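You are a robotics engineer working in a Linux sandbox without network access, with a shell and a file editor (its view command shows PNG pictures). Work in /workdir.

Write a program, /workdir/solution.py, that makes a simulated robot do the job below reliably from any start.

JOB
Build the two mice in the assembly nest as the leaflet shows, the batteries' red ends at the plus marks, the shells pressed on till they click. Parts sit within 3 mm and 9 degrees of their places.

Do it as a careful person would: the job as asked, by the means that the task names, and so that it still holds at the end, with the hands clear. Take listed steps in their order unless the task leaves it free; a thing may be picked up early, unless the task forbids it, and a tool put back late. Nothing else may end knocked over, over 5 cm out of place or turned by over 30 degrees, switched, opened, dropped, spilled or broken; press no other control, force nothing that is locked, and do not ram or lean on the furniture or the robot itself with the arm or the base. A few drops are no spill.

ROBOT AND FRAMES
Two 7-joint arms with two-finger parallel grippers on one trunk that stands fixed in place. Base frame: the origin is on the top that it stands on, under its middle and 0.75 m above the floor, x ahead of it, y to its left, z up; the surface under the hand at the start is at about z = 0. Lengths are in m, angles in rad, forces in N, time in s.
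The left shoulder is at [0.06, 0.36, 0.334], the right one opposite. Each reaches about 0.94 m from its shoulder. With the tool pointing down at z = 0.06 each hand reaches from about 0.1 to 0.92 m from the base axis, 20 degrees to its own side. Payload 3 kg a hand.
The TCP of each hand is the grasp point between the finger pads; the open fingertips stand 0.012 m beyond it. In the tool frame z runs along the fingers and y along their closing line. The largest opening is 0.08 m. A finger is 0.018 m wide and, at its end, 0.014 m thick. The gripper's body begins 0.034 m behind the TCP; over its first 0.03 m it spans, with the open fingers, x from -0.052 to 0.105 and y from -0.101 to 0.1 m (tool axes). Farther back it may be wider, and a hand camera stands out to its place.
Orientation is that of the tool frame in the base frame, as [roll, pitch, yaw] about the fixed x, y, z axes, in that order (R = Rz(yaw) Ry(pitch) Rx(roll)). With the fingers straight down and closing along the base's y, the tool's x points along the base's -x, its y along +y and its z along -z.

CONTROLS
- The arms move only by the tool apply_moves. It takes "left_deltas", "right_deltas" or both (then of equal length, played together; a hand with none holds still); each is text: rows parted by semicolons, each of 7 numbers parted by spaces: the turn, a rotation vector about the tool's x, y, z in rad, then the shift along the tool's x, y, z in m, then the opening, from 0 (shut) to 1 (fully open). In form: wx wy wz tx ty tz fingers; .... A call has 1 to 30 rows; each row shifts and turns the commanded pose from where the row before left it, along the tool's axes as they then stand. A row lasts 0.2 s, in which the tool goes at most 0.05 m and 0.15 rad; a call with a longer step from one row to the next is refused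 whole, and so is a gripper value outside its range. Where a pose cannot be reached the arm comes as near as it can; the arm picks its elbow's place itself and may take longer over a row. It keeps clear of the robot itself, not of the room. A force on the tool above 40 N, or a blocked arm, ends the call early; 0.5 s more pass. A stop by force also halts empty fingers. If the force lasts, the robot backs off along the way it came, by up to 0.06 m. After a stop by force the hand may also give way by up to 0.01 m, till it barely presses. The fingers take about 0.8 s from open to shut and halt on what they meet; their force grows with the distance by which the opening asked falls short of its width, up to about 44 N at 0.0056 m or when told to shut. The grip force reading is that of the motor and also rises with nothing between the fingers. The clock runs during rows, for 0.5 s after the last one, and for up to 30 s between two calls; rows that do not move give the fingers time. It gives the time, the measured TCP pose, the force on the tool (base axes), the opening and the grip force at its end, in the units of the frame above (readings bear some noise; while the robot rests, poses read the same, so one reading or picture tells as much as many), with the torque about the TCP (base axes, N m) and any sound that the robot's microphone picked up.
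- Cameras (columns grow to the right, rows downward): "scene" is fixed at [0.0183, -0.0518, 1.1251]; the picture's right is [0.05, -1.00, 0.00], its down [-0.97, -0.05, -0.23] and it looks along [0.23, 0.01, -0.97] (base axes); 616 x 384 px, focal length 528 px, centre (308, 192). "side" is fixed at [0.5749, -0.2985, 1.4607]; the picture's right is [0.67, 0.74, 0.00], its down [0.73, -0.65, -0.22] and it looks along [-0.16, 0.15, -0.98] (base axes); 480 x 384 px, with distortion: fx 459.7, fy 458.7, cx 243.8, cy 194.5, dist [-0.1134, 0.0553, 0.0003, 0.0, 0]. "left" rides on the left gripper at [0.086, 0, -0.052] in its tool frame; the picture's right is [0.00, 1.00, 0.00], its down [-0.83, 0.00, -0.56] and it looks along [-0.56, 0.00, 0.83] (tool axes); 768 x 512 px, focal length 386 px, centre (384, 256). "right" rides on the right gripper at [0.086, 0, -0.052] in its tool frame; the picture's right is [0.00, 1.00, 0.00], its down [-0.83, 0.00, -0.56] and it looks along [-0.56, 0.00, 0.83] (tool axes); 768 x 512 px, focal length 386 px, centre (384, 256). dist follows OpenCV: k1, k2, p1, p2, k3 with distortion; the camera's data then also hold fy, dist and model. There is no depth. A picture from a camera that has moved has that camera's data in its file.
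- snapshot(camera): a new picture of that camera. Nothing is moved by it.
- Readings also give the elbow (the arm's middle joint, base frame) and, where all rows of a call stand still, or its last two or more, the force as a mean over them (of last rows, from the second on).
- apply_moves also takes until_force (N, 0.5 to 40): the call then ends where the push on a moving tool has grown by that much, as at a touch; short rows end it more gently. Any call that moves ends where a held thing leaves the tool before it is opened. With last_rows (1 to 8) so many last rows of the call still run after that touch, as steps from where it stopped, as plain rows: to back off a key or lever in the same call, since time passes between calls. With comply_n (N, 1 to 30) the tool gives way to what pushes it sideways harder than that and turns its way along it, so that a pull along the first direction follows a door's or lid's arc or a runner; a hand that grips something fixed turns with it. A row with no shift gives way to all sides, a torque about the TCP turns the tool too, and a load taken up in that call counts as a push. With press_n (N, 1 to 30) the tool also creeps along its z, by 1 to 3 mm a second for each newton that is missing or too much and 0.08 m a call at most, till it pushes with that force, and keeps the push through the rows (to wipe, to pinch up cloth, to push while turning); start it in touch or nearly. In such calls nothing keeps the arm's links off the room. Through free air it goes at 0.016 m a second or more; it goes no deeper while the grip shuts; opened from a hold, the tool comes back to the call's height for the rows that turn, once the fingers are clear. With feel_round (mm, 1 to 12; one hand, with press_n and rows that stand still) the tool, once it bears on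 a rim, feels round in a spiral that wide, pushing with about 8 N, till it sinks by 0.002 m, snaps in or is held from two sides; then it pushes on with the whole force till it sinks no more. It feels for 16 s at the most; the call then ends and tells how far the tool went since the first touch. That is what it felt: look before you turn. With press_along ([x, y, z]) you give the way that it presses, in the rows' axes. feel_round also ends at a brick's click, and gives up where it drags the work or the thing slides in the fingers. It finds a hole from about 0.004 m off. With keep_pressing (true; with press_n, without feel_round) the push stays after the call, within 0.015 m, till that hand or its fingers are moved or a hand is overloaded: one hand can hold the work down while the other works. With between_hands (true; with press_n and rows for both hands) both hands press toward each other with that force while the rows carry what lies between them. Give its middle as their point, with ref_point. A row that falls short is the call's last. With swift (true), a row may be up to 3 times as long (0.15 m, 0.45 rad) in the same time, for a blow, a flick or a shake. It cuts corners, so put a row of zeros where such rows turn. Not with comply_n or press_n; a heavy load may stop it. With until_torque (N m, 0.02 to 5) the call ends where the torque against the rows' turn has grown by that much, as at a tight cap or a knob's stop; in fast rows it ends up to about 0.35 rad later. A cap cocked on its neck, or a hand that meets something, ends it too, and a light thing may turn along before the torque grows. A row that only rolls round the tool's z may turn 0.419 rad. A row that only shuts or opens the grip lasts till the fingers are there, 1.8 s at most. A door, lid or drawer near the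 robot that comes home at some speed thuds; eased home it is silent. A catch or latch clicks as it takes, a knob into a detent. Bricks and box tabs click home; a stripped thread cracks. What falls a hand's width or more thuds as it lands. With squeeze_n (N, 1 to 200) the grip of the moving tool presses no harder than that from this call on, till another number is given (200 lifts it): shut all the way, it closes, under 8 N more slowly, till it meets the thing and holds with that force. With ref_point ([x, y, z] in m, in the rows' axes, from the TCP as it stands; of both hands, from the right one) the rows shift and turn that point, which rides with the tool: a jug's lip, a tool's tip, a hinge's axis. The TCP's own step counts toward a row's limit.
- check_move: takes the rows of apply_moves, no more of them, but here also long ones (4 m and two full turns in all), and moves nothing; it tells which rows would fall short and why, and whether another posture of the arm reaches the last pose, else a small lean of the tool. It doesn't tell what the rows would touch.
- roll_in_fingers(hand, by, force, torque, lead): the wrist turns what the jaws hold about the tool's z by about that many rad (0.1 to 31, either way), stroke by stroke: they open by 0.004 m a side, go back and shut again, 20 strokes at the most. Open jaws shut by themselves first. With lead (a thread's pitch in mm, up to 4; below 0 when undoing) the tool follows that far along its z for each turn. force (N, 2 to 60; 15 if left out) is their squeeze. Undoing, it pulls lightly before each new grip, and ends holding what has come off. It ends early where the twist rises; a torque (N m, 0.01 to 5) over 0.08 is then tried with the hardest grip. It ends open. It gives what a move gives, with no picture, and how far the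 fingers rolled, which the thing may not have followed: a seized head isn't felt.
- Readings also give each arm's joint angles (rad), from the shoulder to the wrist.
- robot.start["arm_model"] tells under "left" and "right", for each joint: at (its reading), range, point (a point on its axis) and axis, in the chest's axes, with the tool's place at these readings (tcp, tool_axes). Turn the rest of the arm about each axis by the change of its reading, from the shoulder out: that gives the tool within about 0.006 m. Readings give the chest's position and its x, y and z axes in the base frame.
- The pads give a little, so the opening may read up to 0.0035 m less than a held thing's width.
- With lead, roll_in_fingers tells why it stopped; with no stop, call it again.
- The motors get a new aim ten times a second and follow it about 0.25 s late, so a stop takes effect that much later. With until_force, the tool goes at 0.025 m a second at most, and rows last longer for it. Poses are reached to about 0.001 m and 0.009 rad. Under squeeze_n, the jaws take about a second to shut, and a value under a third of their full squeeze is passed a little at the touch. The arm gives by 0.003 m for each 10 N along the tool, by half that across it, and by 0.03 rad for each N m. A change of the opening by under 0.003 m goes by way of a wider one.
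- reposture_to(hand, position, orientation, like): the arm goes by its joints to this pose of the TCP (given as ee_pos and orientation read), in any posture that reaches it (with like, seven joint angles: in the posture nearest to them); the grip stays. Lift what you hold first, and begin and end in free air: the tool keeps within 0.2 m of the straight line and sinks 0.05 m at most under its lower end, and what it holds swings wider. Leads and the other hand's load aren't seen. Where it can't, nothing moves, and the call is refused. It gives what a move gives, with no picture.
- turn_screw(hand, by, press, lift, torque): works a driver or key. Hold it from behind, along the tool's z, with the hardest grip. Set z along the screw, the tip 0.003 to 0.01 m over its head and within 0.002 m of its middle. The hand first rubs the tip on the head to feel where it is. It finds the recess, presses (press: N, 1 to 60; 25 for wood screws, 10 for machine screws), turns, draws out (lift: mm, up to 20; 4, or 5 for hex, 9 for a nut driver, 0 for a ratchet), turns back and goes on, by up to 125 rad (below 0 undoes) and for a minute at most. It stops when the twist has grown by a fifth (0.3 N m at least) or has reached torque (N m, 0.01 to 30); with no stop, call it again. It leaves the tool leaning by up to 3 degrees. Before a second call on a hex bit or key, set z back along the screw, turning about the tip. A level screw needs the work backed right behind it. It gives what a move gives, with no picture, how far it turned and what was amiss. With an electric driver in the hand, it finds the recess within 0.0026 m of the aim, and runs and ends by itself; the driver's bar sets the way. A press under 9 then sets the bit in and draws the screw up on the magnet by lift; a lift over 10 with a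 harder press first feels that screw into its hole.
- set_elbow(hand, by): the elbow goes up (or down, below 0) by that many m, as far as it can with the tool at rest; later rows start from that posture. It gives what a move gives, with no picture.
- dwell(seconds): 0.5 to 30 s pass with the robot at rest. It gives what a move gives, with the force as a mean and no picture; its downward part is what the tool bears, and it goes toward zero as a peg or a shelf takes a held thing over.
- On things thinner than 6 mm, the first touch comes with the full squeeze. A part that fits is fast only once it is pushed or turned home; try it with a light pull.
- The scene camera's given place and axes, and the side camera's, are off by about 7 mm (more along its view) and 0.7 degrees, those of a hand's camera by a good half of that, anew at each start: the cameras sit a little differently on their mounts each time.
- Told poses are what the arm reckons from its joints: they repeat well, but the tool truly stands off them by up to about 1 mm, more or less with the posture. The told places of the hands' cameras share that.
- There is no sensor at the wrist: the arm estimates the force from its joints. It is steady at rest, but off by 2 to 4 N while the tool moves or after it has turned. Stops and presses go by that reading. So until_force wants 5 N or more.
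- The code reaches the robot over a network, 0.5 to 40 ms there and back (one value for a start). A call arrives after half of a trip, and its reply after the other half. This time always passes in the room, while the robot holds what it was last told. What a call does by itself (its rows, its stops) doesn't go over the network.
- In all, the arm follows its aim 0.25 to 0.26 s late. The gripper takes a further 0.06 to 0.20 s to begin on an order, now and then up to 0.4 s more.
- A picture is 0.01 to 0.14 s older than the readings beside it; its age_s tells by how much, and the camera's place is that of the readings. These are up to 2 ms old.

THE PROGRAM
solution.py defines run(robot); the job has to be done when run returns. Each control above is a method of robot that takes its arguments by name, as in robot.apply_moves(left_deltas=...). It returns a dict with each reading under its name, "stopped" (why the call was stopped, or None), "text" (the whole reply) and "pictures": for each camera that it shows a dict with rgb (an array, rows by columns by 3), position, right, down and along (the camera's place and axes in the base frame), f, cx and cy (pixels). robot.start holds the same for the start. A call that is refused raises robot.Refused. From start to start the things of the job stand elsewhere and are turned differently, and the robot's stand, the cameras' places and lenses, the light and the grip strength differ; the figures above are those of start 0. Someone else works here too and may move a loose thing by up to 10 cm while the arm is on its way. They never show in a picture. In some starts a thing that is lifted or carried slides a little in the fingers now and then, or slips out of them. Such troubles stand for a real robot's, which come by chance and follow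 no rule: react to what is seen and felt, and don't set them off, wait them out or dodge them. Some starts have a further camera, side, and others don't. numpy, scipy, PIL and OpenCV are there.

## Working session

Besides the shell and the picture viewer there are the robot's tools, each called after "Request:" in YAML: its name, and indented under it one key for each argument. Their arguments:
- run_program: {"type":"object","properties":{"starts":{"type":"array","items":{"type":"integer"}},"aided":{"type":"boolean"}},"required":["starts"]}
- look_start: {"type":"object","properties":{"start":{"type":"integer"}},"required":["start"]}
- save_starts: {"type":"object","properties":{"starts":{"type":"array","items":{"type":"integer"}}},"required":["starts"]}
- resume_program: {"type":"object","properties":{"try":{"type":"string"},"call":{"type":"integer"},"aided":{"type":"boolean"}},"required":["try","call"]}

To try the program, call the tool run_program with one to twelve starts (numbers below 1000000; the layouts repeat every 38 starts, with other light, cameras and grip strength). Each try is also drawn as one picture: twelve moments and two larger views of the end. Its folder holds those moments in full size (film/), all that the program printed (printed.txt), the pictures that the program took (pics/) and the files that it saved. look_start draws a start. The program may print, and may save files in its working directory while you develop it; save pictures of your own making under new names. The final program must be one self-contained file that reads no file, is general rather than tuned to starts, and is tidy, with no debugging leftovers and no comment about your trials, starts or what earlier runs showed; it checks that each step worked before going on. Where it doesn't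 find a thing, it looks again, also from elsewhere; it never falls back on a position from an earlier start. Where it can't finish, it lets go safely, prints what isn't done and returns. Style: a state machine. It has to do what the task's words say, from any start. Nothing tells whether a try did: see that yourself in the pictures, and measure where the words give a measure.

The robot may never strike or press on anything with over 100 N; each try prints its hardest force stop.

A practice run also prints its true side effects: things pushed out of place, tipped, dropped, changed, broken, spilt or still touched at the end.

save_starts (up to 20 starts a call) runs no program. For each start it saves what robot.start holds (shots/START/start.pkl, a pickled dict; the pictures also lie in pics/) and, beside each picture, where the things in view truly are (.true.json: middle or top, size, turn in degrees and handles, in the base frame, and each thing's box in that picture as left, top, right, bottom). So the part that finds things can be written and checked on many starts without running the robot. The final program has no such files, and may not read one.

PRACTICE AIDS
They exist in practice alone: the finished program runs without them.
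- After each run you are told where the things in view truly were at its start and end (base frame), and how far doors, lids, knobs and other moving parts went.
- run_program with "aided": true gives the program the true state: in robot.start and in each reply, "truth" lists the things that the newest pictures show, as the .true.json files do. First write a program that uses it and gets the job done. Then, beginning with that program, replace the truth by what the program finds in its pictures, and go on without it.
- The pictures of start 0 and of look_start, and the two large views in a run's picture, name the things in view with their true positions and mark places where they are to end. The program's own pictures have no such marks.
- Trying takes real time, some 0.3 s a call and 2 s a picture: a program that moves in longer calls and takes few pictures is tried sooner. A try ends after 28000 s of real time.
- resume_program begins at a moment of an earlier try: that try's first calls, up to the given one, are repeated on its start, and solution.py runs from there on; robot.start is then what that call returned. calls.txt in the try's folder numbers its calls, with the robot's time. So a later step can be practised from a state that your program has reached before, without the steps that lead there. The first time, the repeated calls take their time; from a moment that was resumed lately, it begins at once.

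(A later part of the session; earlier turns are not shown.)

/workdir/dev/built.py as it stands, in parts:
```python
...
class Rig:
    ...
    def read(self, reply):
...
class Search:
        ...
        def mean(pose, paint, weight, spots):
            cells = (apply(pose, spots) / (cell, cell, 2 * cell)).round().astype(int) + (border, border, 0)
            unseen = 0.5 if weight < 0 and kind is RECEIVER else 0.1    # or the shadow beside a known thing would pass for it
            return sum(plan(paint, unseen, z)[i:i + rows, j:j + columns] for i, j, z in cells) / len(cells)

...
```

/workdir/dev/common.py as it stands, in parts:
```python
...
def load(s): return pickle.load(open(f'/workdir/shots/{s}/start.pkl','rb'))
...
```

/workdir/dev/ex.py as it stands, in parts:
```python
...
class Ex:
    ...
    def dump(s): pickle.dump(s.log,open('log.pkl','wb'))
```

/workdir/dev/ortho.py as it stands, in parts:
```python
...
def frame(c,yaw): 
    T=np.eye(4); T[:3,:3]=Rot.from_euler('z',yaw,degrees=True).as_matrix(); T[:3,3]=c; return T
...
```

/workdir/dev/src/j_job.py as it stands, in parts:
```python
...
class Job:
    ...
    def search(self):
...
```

View /workdir/v/end035b.png

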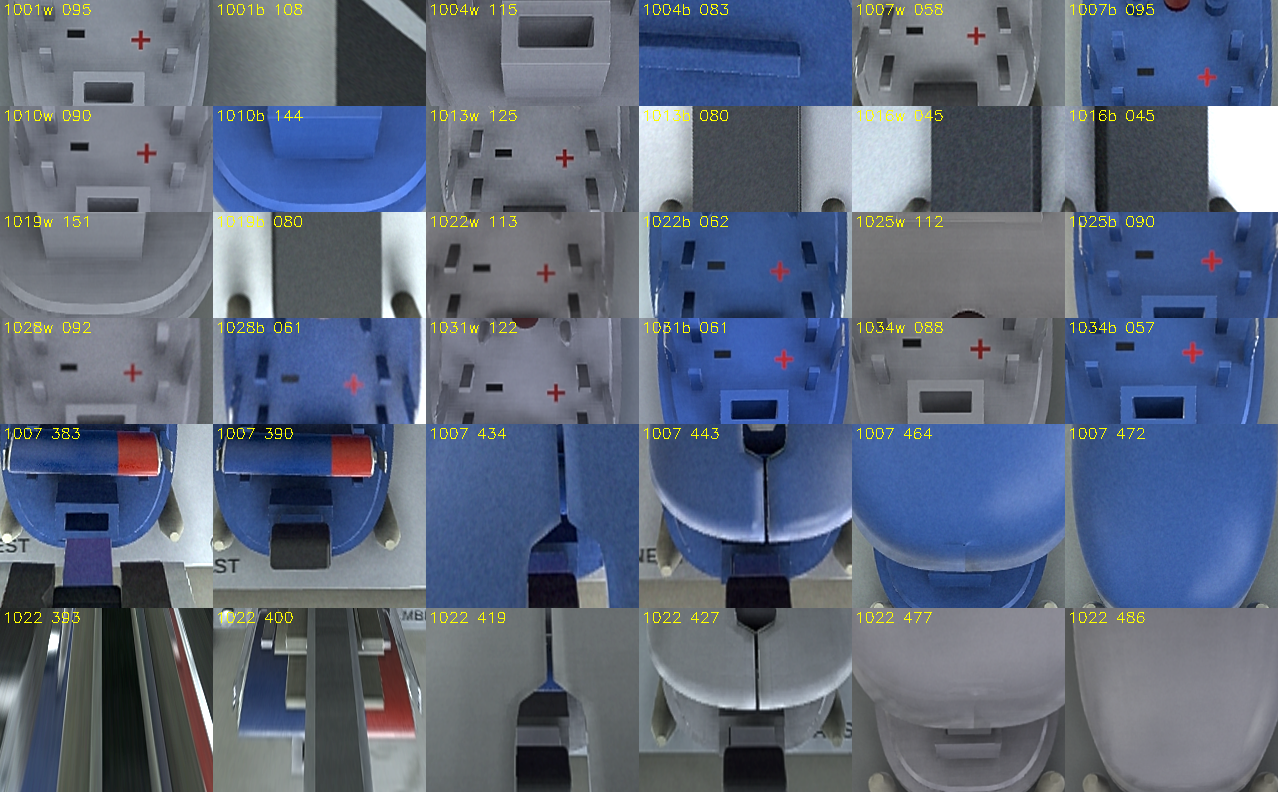

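```bash
cd /workdir/dev; export OMP_NUM_THREADS=1; cat > q6.py <<'E'
import pickle,glob,numpy as np,re,sys
out=[]
for d in sorted(glob.glob('/workdir/runs/0[23]*_start*/rec.pkl')):
    r=int(d.split('/')[-2][:3])
    if r<27: continue
    start,calls=pickle.load(open(d,'rb')); T=[c[2].get('truth') for c in calls if c[0]=='snapshot' and not isinstance(c[2],str)]
    if not T or not T[-1]: continue
    log=open(d[:-7]+'trace.txt').read(); pic=0; ev=[]; low=None
    for l in log.split('\n'):
        m=re.search(r'pic (\d+)',l); pic=int(m[1]) if m else pic
        if 'lowered' in l: low=l
        m=re.match(r'>> The (\w+) mouse has its (.*)\.',l)
        if m: ev.append((m[1],m[2],pic,low))
    for col,part,pic,low in ev:
        g=lambda p,n:next((t for t in T[p-1] or [] if t['name']==n and 'centre' in t),None)
        b=g(pic,col+' mouse base'); b0=g(pic-1,col+' mouse base'); s=g(pic,part) if 'shell' in part or 'cover' in part else None
        if b: out.append((d.split('/')[-2],col,part.replace(col+' ',''),b,b0,s,low))
pickle.dump(out,open('/tmp/q6.pkl','wb')); print(len(out))
E
python q6.py; cat > q7.py <<'E'
import pickle,numpy as np,collections,re
O=pickle.load(open('/tmp/q6.pkl','rb')); np.set_printoptions(precision=2,suppress=True,linewidth=200)
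def ab(b):
    x,y=np.array(b['centre'][:2])*1e3; return np.array([x-(round((x-15)/50)*50+15),y-(round((y-5)/10)*10+5),(b['yaw']+180)%180-90])
G=collections.defaultdict(list); M=collections.defaultdict(list); S=collections.defaultdict(list)
for run,col,part,b,b0,s,low in O:
    G[part].append(ab(b))
    if b0 and part!='base': M[part].append(ab(b)-ab(b0))
    if s:
        off=27.4 if 'shell' in part else -26.3; e=ab(b); d=(np.array(s['centre'])-b['centre'])[:2]*1e3-(off,off*np.radians(e[2]))
        a=d+e[:2]+(0,off*np.radians(e[2])); S[part].append((*d,(s['yaw']-b['yaw']+90)%180-90,*a,np.hypot(*d),np.hypot(*a)))
for k in G: print('%-15s n%3d base mean'%(k,len(G[k])),np.mean(G[k],0),'sd',np.std(G[k],0),'moved rms',np.sqrt(np.mean(np.square(M[k]),0)) if M[k] else '')
for k in S: a=np.array(S[k]); print(k,len(a),'mean',a.mean(0),'sd',a.std(0),'\n   rel top',np.sort(a[:,5])[-5:],'abs top',np.sort(a[:,6])[-8:])
E
python q7.py
```

```text
743
base            n133 base mean [0.24 0.02 0.01] sd [0.49 0.47 0.09] moved rms 
circuit board   n127 base mean [0.34 0.02 0.01] sd [0.56 0.45 0.2 ] moved rms [0.45 0.37 0.15]
wheel           n112 base mean [0.25 0.06 0.01] sd [0.61 0.5  0.21] moved rms [0.4  0.34 0.09]
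battery         n105 base mean [ 0.28 -0.08  0.16] sd [0.87 0.47 0.6 ] moved rms [0.76 0.53 0.6 ]
receiver        n 97 base mean [ 0.4  -0.07  0.2 ] sd [0.82 0.52 0.68] moved rms [0.41 0.42 0.41]
button shell    n 87 base mean [ 0.52 -0.06  0.11] sd [0.71 0.63 0.78] moved rms [0.48 0.55 0.55]
battery cover   n 82 base mean [0.24 0.02 0.01] sd [0.74 0.73 0.74] moved rms [0.6  0.64 0.58]
button shell 87 mean [-0.18  0.03 -0.02  0.34  0.02  0.59  0.84] sd [0.41 0.42 0.79 0.73 0.48 0.18 0.42] 
   rel top [1.04 1.08 1.08 1.08 1.17] abs top [1.6  1.72 1.72 1.72 1.72 1.72 1.72 1.72]
battery cover 82 mean [ 0.14 -0.02 -0.09  0.39 -0.    0.51  1.12] sd [0.37 0.39 0.65 0.81 0.8  0.23 0.44] 
   rel top [0.88 0.88 1.04 1.22 1.22] abs top [1.64 1.64 1.64 1.7  1.7  2.02 2.39 2.39]
```

```bash
cd /workdir/dev; export OMP_NUM_THREADS=1
python - <<'E'
import glob,json,numpy as np,cv2
T=[]
for f in sorted(glob.glob('/workdir/runs/035_start1010/pics/*.json')):
    c=json.load(open(f)); Rm=np.array([c['right'],c['down'],c['along']]); l=(np.array([.316,.146,.045])-c['position'])@Rm.T; q=l[:2]/l[2]*c['f']+(c['cx'],c['cy'])
    if .03<l[2]<.2 and 60<q[0]<700 and 20<q[1]<490: T.append(f)
ims=[]
for f in T[-4:]:
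    im=cv2.imread(f[:-4]+'png'); im=np.clip(im*(120/np.median(im))**.6,0,255).astype(np.uint8); im=cv2.resize(im,(600,400),interpolation=cv2.INTER_AREA); cv2.putText(im,f.split('/')[-1][:-5],(4,20),0,.6,(0,255,255),1); ims.append(im)
cv2.imwrite('/workdir/v/rv.png',np.vstack([np.hstack(ims[:2]),np.hstack(ims[2:])]))
E
```

```text
(no output)
```

```bash
cd /workdir; cmp solution.py dev/plain_035.py && echo same; wc solution.py; python -c "import ast;ast.parse(open('solution.py').read());print('ok')"; grep -n "open(\|pickle\|truth\|imwrite\|np.save" solution.py | head; sed -n 1,60p solution.py
```

```text
same
  2444  16607 133034 solution.py
ok
"""Builds two mice in the assembly nest, as the leaflet shows.

Both hand cameras find the parts by fitting drawn models to their pictures. A state machine (Job) then takes the
leaflet's steps in order: it looks at a part, grips it, measures it in the fingers, lines it up, lowers it by feel
and checks that it sits. Parts that lie in the way or awkwardly are first set down on a free spot.
"""
import bisect
import copy
import functools
import itertools
from collections import Counter
from dataclasses import dataclass, replace
from enum import Enum, auto

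import cv2
import numpy as np
from scipy import ndimage
from scipy.spatial import ConvexHull
from scipy.spatial.transform import Rotation

MM = 1e-3
DEG = np.pi / 180
UP = np.array([0.0, 0.0, 1.0])


# ---------------------------------------------------------------- poses (4 x 4 matrices)

def shift(x=0.0, y=0.0, z=0.0):
    pose = np.eye(4)
    pose[:3, 3] = x, y, z
    return pose


def turn(axis, degrees):
    pose = np.eye(4)
    pose[:3, :3] = Rotation.from_euler(axis, degrees, degrees=True).as_matrix()
    return pose


def pose_of(step):
    """The pose for a shift and a rotation vector (six numbers)."""
    pose = shift(*step[:3])
    pose[:3, :3] = Rotation.from_rotvec(step[3:]).as_matrix()
    return pose


def step_of(pose):
    return np.r_[pose[:3, 3], Rotation.from_matrix(pose[:3, :3]).as_rotvec()]


def inverse(pose):
    return np.linalg.inv(pose)


def apply(pose, points):
    """Points of any shape moved by one pose, or a list of points moved by each of many poses."""
    if pose.ndim == 2:
        return (points.reshape(-1, 3) @ pose[:3, :3].T + pose[:3, 3]).reshape(points.shape)
    return points @ np.swapaxes(pose[..., :3, :3], -1, -2) + pose[..., None, :3, 3]
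```

View /workdir/v/rv.png

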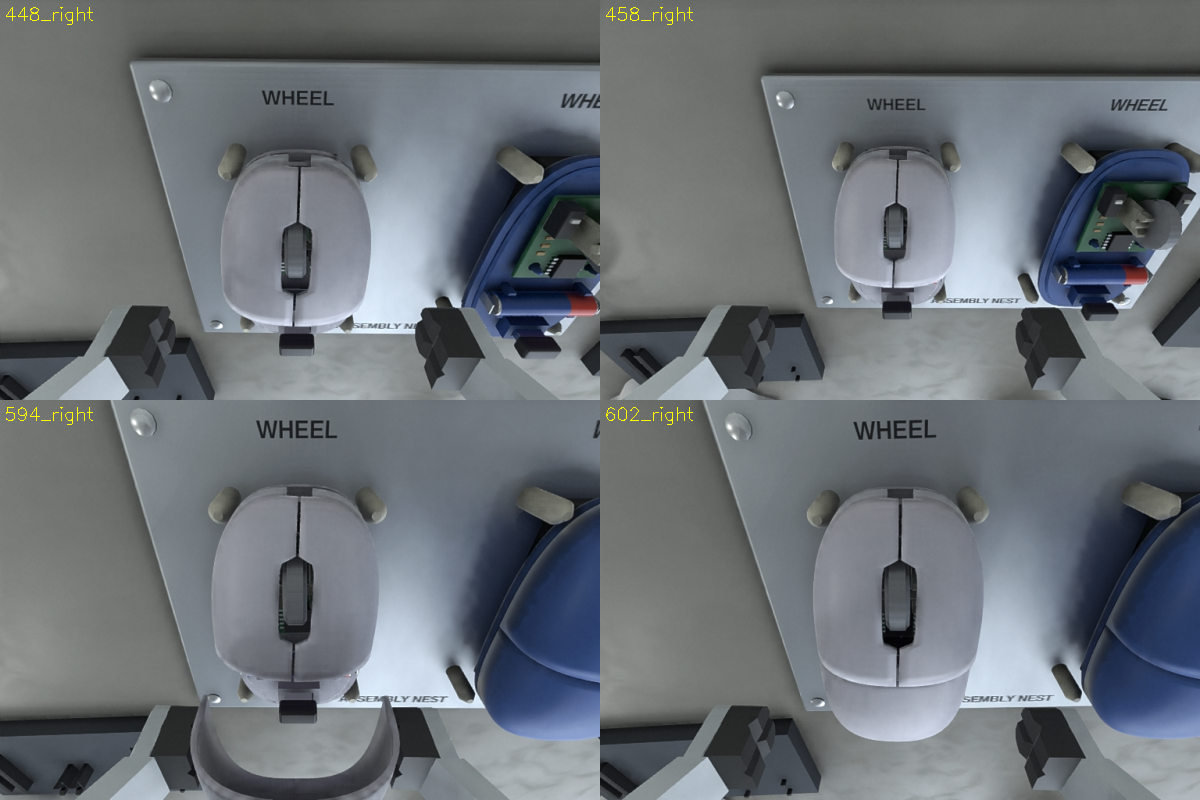

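Request:
run_program:
  starts: [1002,1005,1008,1011,1014,1017,1020,1023,1026,1029,1032,1035]

```text
start 1002: the program ran to its end; ended at 909 s after 523 calls; force stops 1, the hardest at 40 N; side effects: none; picture: runs/036_start1002/film.png
truly, at the start (base frame, m): white mouse base middle [0.366, 0.326, 0.008], turned -98.0 degrees; circuit board middle [0.43, 0.591, 0.009], turned -43.0 degrees; scroll wheel middle [0.248, 0.356, 0.026], turned -89.0 degrees; red-tipped battery middle [0.407, 0.144, 0.013], turned -146.0 degrees; small receiver middle [0.422, 0.443, 0.009], turned -32.0 degrees; blue mouse base middle [0.187, 0.183, 0.008], turned -49.0 degrees; circuit board middle [0.115, 0.022, 0.009], turned 94.0 degrees; red-tipped battery middle [0.298, -0.119, 0.005], turned 42.0 degrees; white button shell middle [0.343, 0.446, 0.015], turned -76.0 degrees; white battery cover middle [0.338, 0.545, 0.015], turned 171.0 degrees; blue button shell middle [0.378, -0.066, 0.015], turned 178.0 degrees; blue battery cover middle [0.486, -0.265, 0.015], turned -149.0 degrees; leaflet middle [0.614, 0.107, 0.133], turned -90.0 degrees; parts holder middle [0.248, 0.356, 0.014], turned -89.0 degrees
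truly, at the end (base frame, m): white mouse base middle [0.366, 0.195, 0.028], turned -91.0 degrees; circuit board middle [0.386, 0.085, 0.039], turned -91.0 degrees; scroll wheel middle [0.393, 0.195, 0.045], turned -91.0 degrees; red-tipped battery middle [0.35, 0.196, 0.033], turned -91.0 degrees; blue mouse base middle [0.366, 0.086, 0.028], turned -91.0 degrees; circuit board middle [0.386, 0.195, 0.039], turned -91.0 degrees; scroll wheel middle [0.394, 0.085, 0.045], turned -91.0 degrees; red-tipped battery middle [0.35, 0.086, 0.033], turned -91.0 degrees; white button shell middle [0.393, 0.195, 0.042], turned -91.0 degrees; white battery cover middle [0.34, 0.196, 0.042], turned -92.0 degrees; blue button shell middle [0.394, 0.085, 0.042], turned -92.0 degrees; blue battery cover middle [0.34, 0.086, 0.042], turned -91.0 degrees
The blue mouse has its blue base.
The white mouse has its white base.
The blue mouse has its circuit board.
Setback in INSPECT: the circuit board has left the fingers
The white mouse has its circuit board.
The blue mouse has its wheel.
The white mouse has its wheel.
The blue mouse has its battery.
The white mouse has its battery.
The blue mouse has its receiver.
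The white mouse has its receiver.
The blue mouse has its blue button shell.
The white mouse has its white button shell.
Setback in ALIGN: the blue battery cover has shifted in the fingers
Setback in ALIGN: the blue battery cover has shifted in the fingers
The blue mouse has its blue battery cover.
The white mouse has its white battery cover.
Both mice are built.

start 1005: the program ran to its end; ended at 965 s after 545 calls; force stops 0; side effects: none; picture: runs/036_start1005/film.png
truly, at the start (base frame, m): white mouse base middle [0.133, 0.177, 0.008], turned -101.0 degrees; circuit board middle [0.499, 0.342, 0.009], turned -16.0 degrees; scroll wheel middle [0.28, 0.185, 0.026], turned -90.0 degrees; red-tipped battery middle [0.372, -0.055, 0.013], turned -100.0 degrees; small receiver middle [0.379, 0.255, 0.009], turned 122.0 degrees; blue mouse base middle [0.394, -0.226, 0.008], turned 74.0 degrees; circuit board middle [0.439, -0.006, 0.017], turned 51.0 degrees; scroll wheel middle [0.236, -0.334, 0.026], turned -71.0 degrees; red-tipped battery middle [0.366, -0.494, 0.005], turned -107.0 degrees; small receiver middle [0.141, -0.107, 0.009], turned 31.0 degrees; white button shell middle [0.138, 0.039, 0.015], turned -163.0 degrees; white battery cover middle [0.401, 0.352, 0.015], turned -109.0 degrees; blue button shell middle [0.631, -0.31, 0.015], turned -167.0 degrees; blue battery cover middle [0.404, -0.371, 0.015], turned 9.0 degrees; parts holder middle [0.236, -0.334, 0.014], turned -71.0 degrees; leaflet middle [0.605, -0.026, 0.133], turned -89.0 degrees
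truly, at the end (base frame, m): white mouse base middle [0.366, -0.005, 0.028], turned -90.0 degrees; circuit board middle [0.386, -0.005, 0.039], turned -90.0 degrees; scroll wheel middle [0.394, -0.005, 0.045], turned -91.0 degrees; red-tipped battery middle [0.349, -0.116, 0.033], turned -89.0 degrees; blue mouse base middle [0.365, -0.116, 0.028], turned -90.0 degrees; circuit board middle [0.384, -0.116, 0.039], turned -90.0 degrees; scroll wheel middle [0.392, -0.116, 0.045], turned -89.0 degrees; red-tipped battery middle [0.351, -0.005, 0.033], turned -90.0 degrees; white button shell middle [0.394, -0.005, 0.043], turned -89.0 degrees; white battery cover middle [0.34, -0.005, 0.042], turned -90.0 degrees; blue button shell middle [0.392, -0.116, 0.042], turned -90.0 degrees; blue battery cover middle [0.339, -0.116, 0.042], turned -90.0 degrees
Setback in GRASP: the battery doesn't show where it lay
Setback in EXAMINE: the battery seems to lie elsewhere
The blue mouse has its blue base.
The white mouse has its white base.
The white mouse has its circuit board.
The blue mouse has its circuit board.
The white mouse has its wheel.
The blue mouse has its wheel.
The blue mouse has its battery.
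The white mouse has its battery.
The white mouse has its receiver.
The blue mouse has its receiver.
The white mouse has its white button shell.
The blue mouse has its blue button shell.
The white mouse has its white battery cover.
The blue mouse has its blue battery cover.
Both mice are built.

start 1008: the program ran to its end; ended at 1272 s after 695 calls; force stops 1, the hardest at 40 N; side effects: none; picture: runs/036_start1008/film.png
truly, at the start (base frame, m): white mouse base middle [0.409, -0.088, 0.008], turned -88.0 degrees; circuit board middle [0.504, 0.14, 0.009], turned 88.0 degrees; red-tipped battery middle [0.288, 0.159, 0.005], turned 160.0 degrees; blue mouse base middle [0.231, -0.173, 0.008], turned 1.0 degrees; circuit board middle [0.2, -0.238, 0.012], turned 29.0 degrees; red-tipped battery middle [0.072, -0.479, 0.005], turned 36.0 degrees; small receiver middle [0.56, -0.6, 0.009], turned 88.0 degrees; white button shell middle [0.402, 0.029, 0.015], turned -99.0 degrees; white battery cover middle [0.111, 0.006, 0.015], turned 121.0 degrees; blue button shell middle [0.436, -0.485, 0.015], turned -116.0 degrees; blue battery cover middle [0.388, -0.754, 0.015], turned 26.0 degrees; leaflet middle [0.595, -0.222, 0.133], turned -91.0 degrees; parts holder middle [0.203, -0.422, 0.014], turned -85.0 degrees; parts holder middle [0.275, 0.012, 0.014], turned -96.0 degrees
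truly, at the end (base frame, m): white mouse base middle [0.365, -0.206, 0.028], turned -89.0 degrees; circuit board middle [0.385, -0.206, 0.039], turned -89.0 degrees; scroll wheel middle [0.393, -0.205, 0.045], turned -89.0 degrees; red-tipped battery middle [0.349, -0.206, 0.033], turned -89.0 degrees; blue mouse base middle [0.365, -0.316, 0.028], turned -89.0 degrees; circuit board middle [0.384, -0.316, 0.039], turned -91.0 degrees; scroll wheel middle [0.392, -0.316, 0.045], turned -90.0 degrees; red-tipped battery middle [0.349, -0.316, 0.033], turned -89.0 degrees; white button shell middle [0.393, -0.205, 0.042], turned -89.0 degrees; white battery cover middle [0.339, -0.206, 0.042], turned -89.0 degrees; blue button shell middle [0.392, -0.316, 0.041], turned -89.0 degrees; blue battery cover middle [0.339, -0.316, 0.042], turned -91.0 degrees
The white mouse has its white base.
The blue mouse has its blue base.
The white mouse has its circuit board.
Setback in INSPECT: the circuit board has left the fingers
Setback in SEARCH: the left arm was stopped: stopped (left hand): the held thing left the tool; the commanded pose is now the measured one
The blue mouse has its circuit board.
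The white mouse has its wheel.
The blue mouse has its wheel.
Setback in GRASP: the battery doesn't show where it lay
Setback in EXAMINE: the battery seems to lie elsewhere
The white mouse has its battery.
The blue mouse has its battery.
The white mouse has its receiver.
The blue mouse has its receiver.
Setback in GRASP: the left arm was stopped: stopped in row 6 (left hand): the held thing left the tool; the commanded pose is now the measured one
The blue mouse has its blue button shell.
The white mouse has its white button shell.
The blue mouse has its blue battery cover.
The white mouse has its white battery cover.
Both mice are built.

start 1011: the program ran to its end; ended at 722 s after 425 calls; force stops 0; side effects: none; picture: runs/036_start1011/film.png
truly, at the start (base frame, m): white mouse base middle [0.427, 0.187, 0.008], turned -96.0 degrees; circuit board middle [0.448, 0.492, 0.009], turned -27.0 degrees; scroll wheel middle [0.307, 0.334, 0.026], turned -70.0 degrees; red-tipped battery middle [0.447, 0.425, 0.005], turned -48.0 degrees; small receiver middle [0.453, -0.063, 0.009], turned -166.0 degrees; blue mouse base middle [0.535, -0.347, 0.008], turned 159.0 degrees; circuit board middle [0.221, -0.338, 0.009], turned -63.0 degrees; scroll wheel middle [0.267, -0.166, 0.026], turned -83.0 degrees; red-tipped battery middle [0.4, -0.318, 0.005], turned -51.0 degrees; small receiver middle [0.484, -0.035, 0.009], turned 81.0 degrees; white button shell middle [0.229, 0.148, 0.015], turned -26.0 degrees; white battery cover middle [0.489, 0.314, 0.015], turned 84.0 degrees; blue button shell middle [0.422, -0.134, 0.015], turned 26.0 degrees; blue battery cover middle [0.409, -0.226, 0.015], turned 32.0 degrees; leaflet middle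 [0.619, 0.04, 0.133], turned -90.0 degrees; parts holder middle [0.267, -0.166, 0.014], turned -83.0 degrees
truly, at the end (base frame, m): white mouse base middle [0.366, 0.094, 0.028], turned -88.0 degrees; circuit board middle [0.385, 0.094, 0.039], turned -88.0 degrees; scroll wheel middle [0.393, 0.095, 0.045], turned -88.0 degrees; red-tipped battery middle [0.351, 0.092, 0.037], turned -89.0 degrees; blue mouse base middle [0.366, -0.014, 0.028], turned -91.0 degrees; circuit board middle [0.386, -0.015, 0.039], turned -92.0 degrees; scroll wheel middle [0.393, -0.016, 0.045], turned -92.0 degrees; red-tipped battery middle [0.35, -0.014, 0.033], turned -91.0 degrees; white button shell middle [0.393, 0.095, 0.042], turned -90.0 degrees; white battery cover middle [0.34, 0.093, 0.042], turned -89.0 degrees; blue button shell middle [0.393, -0.015, 0.042], turned -92.0 degrees; blue battery cover middle [0.339, -0.014, 0.042], turned -92.0 degrees
Setback in ALIGN: the blue base has shifted in the fingers
The blue mouse has its blue base.
The white mouse has its white base.
The white mouse has its circuit board.
The blue mouse has its circuit board.
The blue mouse has its wheel.
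The white mouse has its wheel.
The white mouse has its battery.
The blue mouse has its battery.
The white mouse has its receiver.
The blue mouse has its receiver.
The blue mouse has its blue button shell.
The white mouse has its white button shell.
The white mouse has its white battery cover.
The blue mouse has its blue battery cover.
Both mice are built.

start 1014: the program ran to its end; ended at 916 s after 537 calls; force stops 0; side effects: none; picture: runs/036_start1014/film.png
truly, at the start (base frame, m): white mouse base middle [0.424, 0.33, 0.008], turned 6.0 degrees; circuit board middle [0.446, 0.501, 0.009], turned 124.0 degrees; scroll wheel middle [0.218, 0.266, 0.026], turned -92.0 degrees; red-tipped battery middle [0.384, 0.154, 0.013], turned 86.0 degrees; blue mouse base middle [0.39, -0.113, 0.008], turned -96.0 degrees; circuit board middle [0.277, -0.14, 0.016], turned -88.0 degrees; scroll wheel middle [0.203, -0.169, 0.026], turned -111.0 degrees; red-tipped battery middle [0.297, -0.095, 0.009], turned -68.0 degrees; small receiver middle [0.445, -0.189, 0.009], turned -36.0 degrees; white button shell middle [0.254, 0.026, 0.015], turned -15.0 degrees; white battery cover middle [0.34, 0.469, 0.015], turned 14.0 degrees; blue button shell middle [0.49, -0.26, 0.015], turned 9.0 degrees; blue battery cover middle [0.416, -0.431, 0.015], turned 119.0 degrees; leaflet middle [0.614, 0.032, 0.133], turned -90.0 degrees; parts holder middle [0.203, -0.169, 0.014], turned -111.0 degrees; parts holder middle [0.217, 0.266, 0.014], turned -92.0 degrees
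truly, at the end (base frame, m): white mouse base middle [0.365, 0.095, 0.028], turned -90.0 degrees; circuit board middle [0.385, 0.095, 0.039], turned -90.0 degrees; scroll wheel middle [0.393, 0.095, 0.045], turned -90.0 degrees; red-tipped battery middle [0.35, 0.095, 0.033], turned -90.0 degrees; blue mouse base middle [0.364, -0.015, 0.028], turned -91.0 degrees; circuit board middle [0.383, -0.015, 0.039], turned -91.0 degrees; scroll wheel middle [0.39, -0.015, 0.045], turned -91.0 degrees; red-tipped battery middle [0.348, -0.014, 0.033], turned -91.0 degrees; white button shell middle [0.393, 0.096, 0.043], turned -90.0 degrees; white battery cover middle [0.339, 0.095, 0.042], turned -89.0 degrees; blue button shell middle [0.391, -0.015, 0.042], turned -91.0 degrees; blue battery cover middle [0.338, -0.014, 0.042], turned -91.0 degrees
The white mouse has its white base.
The blue mouse has its blue base.
The white mouse has its circuit board.
The blue mouse has its circuit board.
The blue mouse has its wheel.
The white mouse has its wheel.
The blue mouse has its battery.
The white mouse has its battery.
The blue mouse has its receiver.
The white mouse has its receiver.
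The blue mouse has its blue button shell.
The white mouse has its white button shell.
The blue mouse has its blue battery cover.
The white mouse has its white battery cover.
Both mice are built.

start 1017: the program ran to its end; ended at 730 s after 428 calls; force stops 0; side effects: none; picture: runs/036_start1017/film.png
truly, at the start (base frame, m): white mouse base middle [0.424, 0.129, 0.008], turned -94.0 degrees; circuit board middle [0.441, -0.037, 0.017], turned -81.0 degrees; scroll wheel middle [0.23, 0.147, 0.026], turned -91.0 degrees; red-tipped battery middle [0.193, 0.232, 0.017], turned -88.0 degrees; small receiver middle [0.319, 0.298, 0.009], turned 43.0 degrees; blue mouse base middle [0.438, -0.271, 0.008], turned 155.0 degrees; circuit board middle [0.195, -0.023, 0.009], turned -130.0 degrees; scroll wheel middle [0.207, -0.279, 0.026], turned -103.0 degrees; red-tipped battery middle [0.616, -0.385, 0.005], turned -59.0 degrees; small receiver middle [0.108, -0.102, 0.009], turned 18.0 degrees; white button shell middle [0.437, 0.267, 0.015], turned 62.0 degrees; white battery cover middle [0.517, 0.25, 0.015], turned 86.0 degrees; blue button shell middle [0.329, -0.21, 0.015], turned -13.0 degrees; blue battery cover middle [0.426, -0.421, 0.015], turned -4.0 degrees; leaflet middle [0.614, -0.1, 0.133], turned -91.0 degrees; parts holder middle [0.207, -0.279, 0.014], turned -103.0 degrees
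truly, at the end (base frame, m): white mouse base middle [0.366, -0.006, 0.028], turned -88.0 degrees; circuit board middle [0.385, -0.114, 0.039], turned -89.0 degrees; scroll wheel middle [0.393, -0.004, 0.045], turned -89.0 degrees; red-tipped battery middle [0.35, -0.115, 0.033], turned -90.0 degrees; blue mouse base middle [0.366, -0.115, 0.028], turned -90.0 degrees; circuit board middle [0.385, -0.005, 0.039], turned -88.0 degrees; scroll wheel middle [0.393, -0.114, 0.045], turned -89.0 degrees; red-tipped battery middle [0.35, -0.007, 0.033], turned -89.0 degrees; small receiver middle [0.331, -0.115, 0.037], turned 91.0 degrees; white button shell middle [0.393, -0.005, 0.042], turned -88.0 degrees; white battery cover middle [0.34, -0.007, 0.042], turned -88.0 degrees; blue button shell middle [0.393, -0.115, 0.042], turned -89.0 degrees; blue battery cover middle [0.34, -0.115, 0.042], turned -89.0 degrees
Setback in GRASP: the white base doesn't show where it lay
Setback in EXAMINE: the white base seems to lie elsewhere
The white mouse has its white base.
The blue mouse has its blue base.
The white mouse has its circuit board.
The blue mouse has its circuit board.
The white mouse has its wheel.
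The blue mouse has its wheel.
The white mouse has its battery.
The blue mouse has its battery.
The white mouse has its receiver.
The blue mouse has its receiver.
The blue mouse has its blue button shell.
The white mouse has its white button shell.
The white mouse has its white battery cover.
The blue mouse has its blue battery cover.
Both mice are built.

start 1020: the program ran to its end; ended at 1141 s after 661 calls; force stops 0; side effects: none; picture: runs/036_start1020/film.png
truly, at the start (base frame, m): white mouse base middle [0.167, -0.104, 0.008], turned 127.0 degrees; circuit board middle [0.237, -0.053, 0.009], turned 43.0 degrees; scroll wheel middle [0.153, 0.117, 0.026], turned -109.0 degrees; red-tipped battery middle [0.101, 0.164, 0.005], turned -130.0 degrees; small receiver middle [0.458, -0.195, 0.009], turned 146.0 degrees; blue mouse base middle [0.468, -0.466, 0.008], turned -167.0 degrees; circuit board middle [0.361, -0.169, 0.019], turned -19.0 degrees; scroll wheel middle [0.34, -0.279, 0.026], turned -82.0 degrees; red-tipped battery middle [0.214, -0.438, 0.005], turned 166.0 degrees; small receiver middle [0.235, -0.311, 0.009], turned -139.0 degrees; white button shell middle [0.479, 0.276, 0.015], turned 89.0 degrees; white battery cover middle [0.465, 0.378, 0.015], turned -170.0 degrees; blue button shell middle [0.539, -0.291, 0.015], turned -98.0 degrees; blue battery cover middle [0.106, -0.229, 0.015], turned -93.0 degrees; leaflet middle [0.602, -0.024, 0.133], turned -95.0 degrees; parts holder middle [0.34, -0.279, 0.014], turned -82.0 degrees
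truly, at the end (base frame, m): white mouse base middle [0.366, -0.005, 0.028], turned -90.0 degrees; circuit board middle [0.386, -0.115, 0.039], turned -90.0 degrees; scroll wheel middle [0.393, -0.005, 0.045], turned -90.0 degrees; red-tipped battery middle [0.35, -0.116, 0.033], turned -90.0 degrees; small receiver middle [0.332, -0.116, 0.037], turned -91.0 degrees; blue mouse base middle [0.366, -0.115, 0.028], turned -89.0 degrees; circuit board middle [0.385, -0.005, 0.039], turned -90.0 degrees; scroll wheel middle [0.394, -0.115, 0.045], turned -89.0 degrees; red-tipped battery middle [0.349, -0.006, 0.033], turned -90.0 degrees; small receiver middle [0.331, -0.005, 0.037], turned -90.0 degrees; white button shell middle [0.393, -0.005, 0.042], turned -89.0 degrees; white battery cover middle [0.34, -0.005, 0.042], turned -90.0 degrees; blue button shell middle [0.394, -0.115, 0.042], turned -89.0 degrees; blue battery cover middle [0.105, -0.227, 0.015], turned -92.0 degrees; parts holder middle [0.34, -0.28, 0.014], turned -82.0 degrees; parts holder middle [0.153, 0.117, 0.014], turned -109.0 degrees
The white mouse has its white base.
The blue mouse has its blue base.
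The white mouse has its circuit board.
The blue mouse has its circuit board.
The blue mouse has its wheel.
The white mouse has its wheel.
The white mouse has its battery.
The blue mouse has its battery.
The white mouse has its receiver.
The blue mouse has its receiver.
The white mouse has its white button shell.
The blue mouse has its blue button shell.
The white mouse has its white battery cover.
Setback in GRASP: the left arm was stopped: it fell short
Setback in GRASP: the fingers stopped 3 mm above the blue battery cover
Setback in GRASP: the right arm was stopped: it fell short
Setback in GRASP: the fingers stopped 3 mm above the blue battery cover
Setback in GRASP: the fingers stopped 6 mm above the blue battery cover
Setback in GRASP: the fingers stopped 5 mm above the blue battery cover
Setback in GRASP: the fingers stopped 10 mm above the blue battery cover
Setback in GRASP: the fingers stopped 5 mm above the blue battery cover
Setback in GRASP: the fingers stopped 5 mm above the blue battery cover
Setback in GRASP: the fingers stopped 4 mm above the blue battery cover
Setback in RECOVER: the left arm was stopped: it fell short
Setback in RECOVER: the left arm was stopped: it fell short
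Setback in RECOVER: the left arm was stopped: it fell short
Setback in RECOVER: the left arm was stopped: it fell short
Setback in RECOVER: the left arm was stopped: it fell short
Setback in RECOVER: the left arm was stopped: it fell short
Setback while withdrawing: the left arm was stopped: it fell short
Not built in: the blue mouse's blue battery cover

start 1023: the program ran to its end; ended at 925 s after 535 calls; force stops 0; side effects: none; picture: runs/036_start1023/film.png
truly, at the start (base frame, m): white mouse base middle [0.138, 0.135, 0.008], turned 142.0 degrees; circuit board middle [0.484, 0.144, 0.009], turned 155.0 degrees; scroll wheel middle [0.28, 0.235, 0.026], turned -90.0 degrees; red-tipped battery middle [0.253, 0.108, 0.005], turned -126.0 degrees; blue mouse base middle [0.249, -0.415, 0.008], turned -138.0 degrees; circuit board middle [0.344, -0.076, 0.029], turned -89.0 degrees; scroll wheel middle [0.259, -0.233, 0.026], turned -68.0 degrees; red-tipped battery middle [0.477, -0.251, 0.005], turned -67.0 degrees; white button shell middle [0.51, 0.358, 0.015], turned -22.0 degrees; white battery cover middle [0.309, 0.426, 0.015], turned 148.0 degrees; blue button shell middle [0.237, -0.049, 0.015], turned 136.0 degrees; blue battery cover middle [0.576, -0.397, 0.015], turned 39.0 degrees; leaflet middle [0.619, -0.01, 0.133], turned -90.0 degrees; parts holder middle [0.28, 0.235, 0.014], turned -90.0 degrees
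truly, at the end (base frame, m): white mouse base middle [0.365, 0.046, 0.028], turned -90.0 degrees; circuit board middle [0.385, 0.045, 0.039], turned -91.0 degrees; scroll wheel middle [0.393, 0.045, 0.045], turned -90.0 degrees; red-tipped battery middle [0.349, 0.045, 0.033], turned -90.0 degrees; blue mouse base middle [0.366, -0.065, 0.028], turned -89.0 degrees; circuit board middle [0.385, -0.065, 0.039], turned -89.0 degrees; scroll wheel middle [0.393, -0.065, 0.045], turned -88.0 degrees; red-tipped battery middle [0.35, -0.066, 0.033], turned -89.0 degrees; white button shell middle [0.393, 0.045, 0.042], turned -90.0 degrees; white battery cover middle [0.339, 0.046, 0.042], turned -90.0 degrees; blue button shell middle [0.393, -0.065, 0.042], turned -89.0 degrees; blue battery cover middle [0.34, -0.066, 0.042], turned -90.0 degrees
The white mouse has its white base.
The blue mouse has its blue base.
The blue mouse has its circuit board.
The white mouse has its circuit board.
The blue mouse has its wheel.
The white mouse has its wheel.
The white mouse has its battery.
The blue mouse has its battery.
The white mouse has its receiver.
The blue mouse has its receiver.
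The white mouse has its white button shell.
The blue mouse has its blue button shell.
The blue mouse has its blue battery cover.
The white mouse has its white battery cover.
Both mice are built.

start 1026: the program ran to its end; ended at 880 s after 519 calls; force stops 0; side effects: none; picture: runs/036_start1026/film.png
truly, at the start (base frame, m): white mouse base middle [0.372, 0.159, 0.008], turned -90.0 degrees; circuit board middle [0.494, 0.323, 0.009], turned 12.0 degrees; scroll wheel middle [0.185, 0.135, 0.026], turned -83.0 degrees; red-tipped battery middle [0.59, 0.209, 0.005], turned 135.0 degrees; blue mouse base middle [0.151, -0.046, 0.008], turned 172.0 degrees; circuit board middle [0.352, -0.063, 0.017], turned 95.0 degrees; scroll wheel middle [0.202, -0.278, 0.026], turned -93.0 degrees; red-tipped battery middle [0.457, -0.506, 0.005], turned -18.0 degrees; small receiver middle [0.235, -0.153, 0.009], turned -171.0 degrees; white button shell middle [0.334, 0.269, 0.015], turned 136.0 degrees; white battery cover middle [0.372, 0.398, 0.015], turned -150.0 degrees; blue button shell middle [0.365, -0.253, 0.015], turned -14.0 degrees; blue battery cover middle [0.214, -0.472, 0.015], turned 1.0 degrees; leaflet middle [0.613, -0.056, 0.133], turned -92.0 degrees; guide bridge middle [0.465, 0.54, 0.006], turned -87.0 degrees
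truly, at the end (base frame, m): white mouse base middle [0.366, -0.005, 0.028], turned -89.0 degrees; circuit board middle [0.386, -0.005, 0.039], turned -89.0 degrees; scroll wheel middle [0.394, -0.005, 0.045], turned -89.0 degrees; red-tipped battery middle [0.35, -0.115, 0.033], turned -90.0 degrees; blue mouse base middle [0.366, -0.115, 0.028], turned -90.0 degrees; circuit board middle [0.385, -0.115, 0.039], turned -90.0 degrees; scroll wheel middle [0.394, -0.115, 0.045], turned -90.0 degrees; red-tipped battery middle [0.351, -0.006, 0.033], turned -89.0 degrees; small receiver middle [0.332, -0.115, 0.037], turned -90.0 degrees; white button shell middle [0.393, -0.005, 0.042], turned -90.0 degrees; white battery cover middle [0.34, -0.006, 0.042], turned -89.0 degrees; blue button shell middle [0.394, -0.115, 0.042], turned -89.0 degrees; blue battery cover middle [0.34, -0.115, 0.042], turned -90.0 degrees
The white mouse has its white base.
The blue mouse has its blue base.
The white mouse has its circuit board.
The blue mouse has its circuit board.
The white mouse has its wheel.
The blue mouse has its wheel.
The white mouse has its battery.
The blue mouse has its battery.
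The white mouse has its receiver.
The blue mouse has its receiver.
The blue mouse has its blue button shell.
The white mouse has its white button shell.
The white mouse has its white battery cover.
The blue mouse has its blue battery cover.
Both mice are built.

start 1029: the program ran to its end; ended at 767 s after 447 calls; force stops 0; side effects: none; picture: runs/036_start1029/film.png
truly, at the start (base frame, m): white mouse base middle [0.556, 0.427, 0.008], turned -169.0 degrees; circuit board middle [0.16, 0.238, 0.009], turned -160.0 degrees; scroll wheel middle [0.274, 0.3, 0.026], turned -94.0 degrees; red-tipped battery middle [0.424, 0.38, 0.005], turned -14.0 degrees; small receiver middle [0.46, 0.292, 0.009], turned 175.0 degrees; blue mouse base middle [0.225, 0.007, 0.008], turned -4.0 degrees; circuit board middle [0.461, 0.004, 0.013], turned -103.0 degrees; scroll wheel middle [0.164, -0.184, 0.026], turned -67.0 degrees; red-tipped battery middle [0.383, -0.207, 0.005], turned 173.0 degrees; small receiver middle [0.308, -0.185, 0.009], turned -145.0 degrees; white button shell middle [0.2, 0.139, 0.015], turned 30.0 degrees; white battery cover middle [0.404, 0.218, 0.015], turned 100.0 degrees; blue button shell middle [0.454, -0.321, 0.015], turned -94.0 degrees; blue battery cover middle [0.464, -0.421, 0.015], turned 137.0 degrees; leaflet middle [0.619, 0.05, 0.133], turned -89.0 degrees; parts holder middle [0.274, 0.3, 0.014], turned -94.0 degrees
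truly, at the end (base frame, m): white mouse base middle [0.365, 0.096, 0.028], turned -90.0 degrees; circuit board middle [0.385, 0.095, 0.039], turned -90.0 degrees; scroll wheel middle [0.393, 0.095, 0.045], turned -90.0 degrees; red-tipped battery middle [0.349, 0.096, 0.033], turned -90.0 degrees; small receiver middle [0.33, 0.096, 0.037], turned -90.0 degrees; blue mouse base middle [0.365, -0.015, 0.028], turned -90.0 degrees; circuit board middle [0.385, -0.015, 0.039], turned -90.0 degrees; scroll wheel middle [0.393, -0.014, 0.045], turned -91.0 degrees; red-tipped battery middle [0.35, -0.015, 0.033], turned -90.0 degrees; small receiver middle [0.331, -0.014, 0.037], turned -90.0 degrees; white button shell middle [0.392, 0.096, 0.042], turned -90.0 degrees; white battery cover middle [0.339, 0.096, 0.042], turned -90.0 degrees; blue button shell middle [0.393, -0.015, 0.042], turned -90.0 degrees; blue battery cover middle [0.339, -0.015, 0.042], turned -90.0 degrees
The blue mouse has its blue base.
The white mouse has its white base.
Setback in ALIGN: the right arm was stopped: stopped (right hand): the held thing left the tool; the commanded pose is now the measured one
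The blue mouse has its circuit board.
The white mouse has its circuit board.
The blue mouse has its wheel.
The white mouse has its wheel.
The blue mouse has its battery.
The white mouse has its battery.
The blue mouse has its receiver.
The white mouse has its receiver.
The white mouse has its white button shell.
The blue mouse has its blue button shell.
The blue mouse has its blue battery cover.
The white mouse has its white battery cover.
Both mice are built.

start 1032: the program ran to its end; ended at 786 s after 462 calls; force stops 0; side effects: none; picture: runs/036_start1032/film.png
truly, at the start (base frame, m): white mouse base middle [0.374, 0.257, 0.008], turned -78.0 degrees; circuit board middle [0.168, 0.143, 0.009], turned 43.0 degrees; scroll wheel middle [0.232, 0.273, 0.026], turned -94.0 degrees; red-tipped battery middle [0.388, 0.056, 0.013], turned -130.0 degrees; small receiver middle [0.403, 0.404, 0.009], turned -131.0 degrees; blue mouse base middle [0.197, -0.18, 0.008], turned -52.0 degrees; circuit board middle [0.287, 0.134, 0.017], turned -128.0 degrees; scroll wheel middle [0.328, -0.242, 0.026], turned -83.0 degrees; red-tipped battery middle [0.397, -0.426, 0.005], turned 143.0 degrees; small receiver middle [0.443, -0.305, 0.009], turned 126.0 degrees; white button shell middle [0.338, 0.363, 0.015], turned 172.0 degrees; white battery cover middle [0.504, 0.376, 0.015], turned 101.0 degrees; blue button shell middle [0.23, 0.007, 0.015], turned -169.0 degrees; blue battery cover middle [0.465, -0.23, 0.015], turned -170.0 degrees; leaflet middle [0.604, 0.073, 0.133], turned -93.0 degrees; parts holder middle [0.232, 0.273, 0.014], turned -94.0 degrees
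truly, at the end (base frame, m): white mouse base middle [0.365, 0.094, 0.028], turned -90.0 degrees; circuit board middle [0.384, -0.015, 0.039], turned -89.0 degrees; scroll wheel middle [0.392, 0.094, 0.045], turned -91.0 degrees; red-tipped battery middle [0.35, -0.015, 0.033], turned -89.0 degrees; small receiver middle [0.33, 0.094, 0.037], turned 90.0 degrees; blue mouse base middle [0.365, -0.015, 0.028], turned -89.0 degrees; circuit board middle [0.384, 0.093, 0.039], turned -91.0 degrees; scroll wheel middle [0.392, -0.015, 0.045], turned -89.0 degrees; red-tipped battery middle [0.349, 0.094, 0.033], turned -90.0 degrees; small receiver middle [0.33, -0.016, 0.037], turned 91.0 degrees; white button shell middle [0.392, 0.094, 0.041], turned -90.0 degrees; white battery cover middle [0.339, 0.094, 0.042], turned -90.0 degrees; blue button shell middle [0.393, -0.015, 0.042], turned -89.0 degrees; blue battery cover middle [0.339, -0.016, 0.042], turned -89.0 degrees
The white mouse has its white base.
The blue mouse has its blue base.
The white mouse has its circuit board.
The blue mouse has its circuit board.
The blue mouse has its wheel.
The white mouse has its wheel.
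The blue mouse has its battery.
The white mouse has its battery.
Setback in GRASP: the fingers stopped 9 mm above the receiver
The blue mouse has its receiver.
The white mouse has its receiver.
The blue mouse has its blue button shell.
The white mouse has its white button shell.
Setback in EXAMINE: the blue battery cover seems to lie elsewhere
The blue mouse has its blue battery cover.
The white mouse has its white battery cover.
Both mice are built.

start 1035: the program ran to its end; ended at 822 s after 474 calls; force stops 0; side effects: none; picture: runs/036_start1035/film.png
truly, at the start (base frame, m): white mouse base middle [0.303, 0.241, 0.008], turned -59.0 degrees; circuit board middle [0.276, 0.454, 0.009], turned -105.0 degrees; scroll wheel middle [0.148, 0.172, 0.026], turned -107.0 degrees; red-tipped battery middle [0.177, -0.12, 0.005], turned -41.0 degrees; small receiver middle [0.222, 0.051, 0.009], turned 123.0 degrees; blue mouse base middle [0.436, -0.142, 0.008], turned -75.0 degrees; circuit board middle [0.163, -0.189, 0.009], turned -146.0 degrees; scroll wheel middle [0.273, -0.201, 0.026], turned -93.0 degrees; red-tipped battery middle [0.385, -0.25, 0.005], turned -121.0 degrees; small receiver middle [0.286, -0.098, 0.004], turned -52.0 degrees; white button shell middle [0.517, 0.332, 0.015], turned 71.0 degrees; white battery cover middle [0.503, 0.433, 0.015], turned -179.0 degrees; blue button shell middle [0.464, -0.261, 0.015], turned 83.0 degrees; blue battery cover middle [0.218, -0.024, 0.015], turned 31.0 degrees; leaflet middle [0.608, -0.002, 0.133], turned -90.0 degrees; parts holder middle [0.273, -0.201, 0.014], turned -93.0 degrees
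truly, at the end (base frame, m): white mouse base middle [0.366, 0.095, 0.028], turned -90.0 degrees; circuit board middle [0.385, 0.094, 0.039], turned -90.0 degrees; scroll wheel middle [0.393, 0.094, 0.045], turned -90.0 degrees; red-tipped battery middle [0.35, -0.014, 0.033], turned -90.0 degrees; blue mouse base middle [0.366, -0.014, 0.028], turned -91.0 degrees; circuit board middle [0.385, -0.015, 0.039], turned -91.0 degrees; scroll wheel middle [0.392, -0.015, 0.045], turned -91.0 degrees; red-tipped battery middle [0.35, 0.094, 0.033], turned -90.0 degrees; small receiver middle [0.331, 0.095, 0.037], turned 91.0 degrees; white button shell middle [0.393, 0.095, 0.042], turned -90.0 degrees; white battery cover middle [0.339, 0.095, 0.042], turned -90.0 degrees; blue button shell middle [0.393, -0.014, 0.043], turned -91.0 degrees; blue battery cover middle [0.339, -0.014, 0.042], turned -91.0 degrees
The white mouse has its white base.
The blue mouse has its blue base.
The blue mouse has its circuit board.
The white mouse has its circuit board.
The blue mouse has its wheel.
The white mouse has its wheel.
The blue mouse has its battery.
The white mouse has its battery.
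The blue mouse has its receiver.
The white mouse has its receiver.
The blue mouse has its blue button shell.
The white mouse has its white button shell.
The blue mouse has its blue battery cover.
The white mouse has its white battery cover.
Both mice are built.
```

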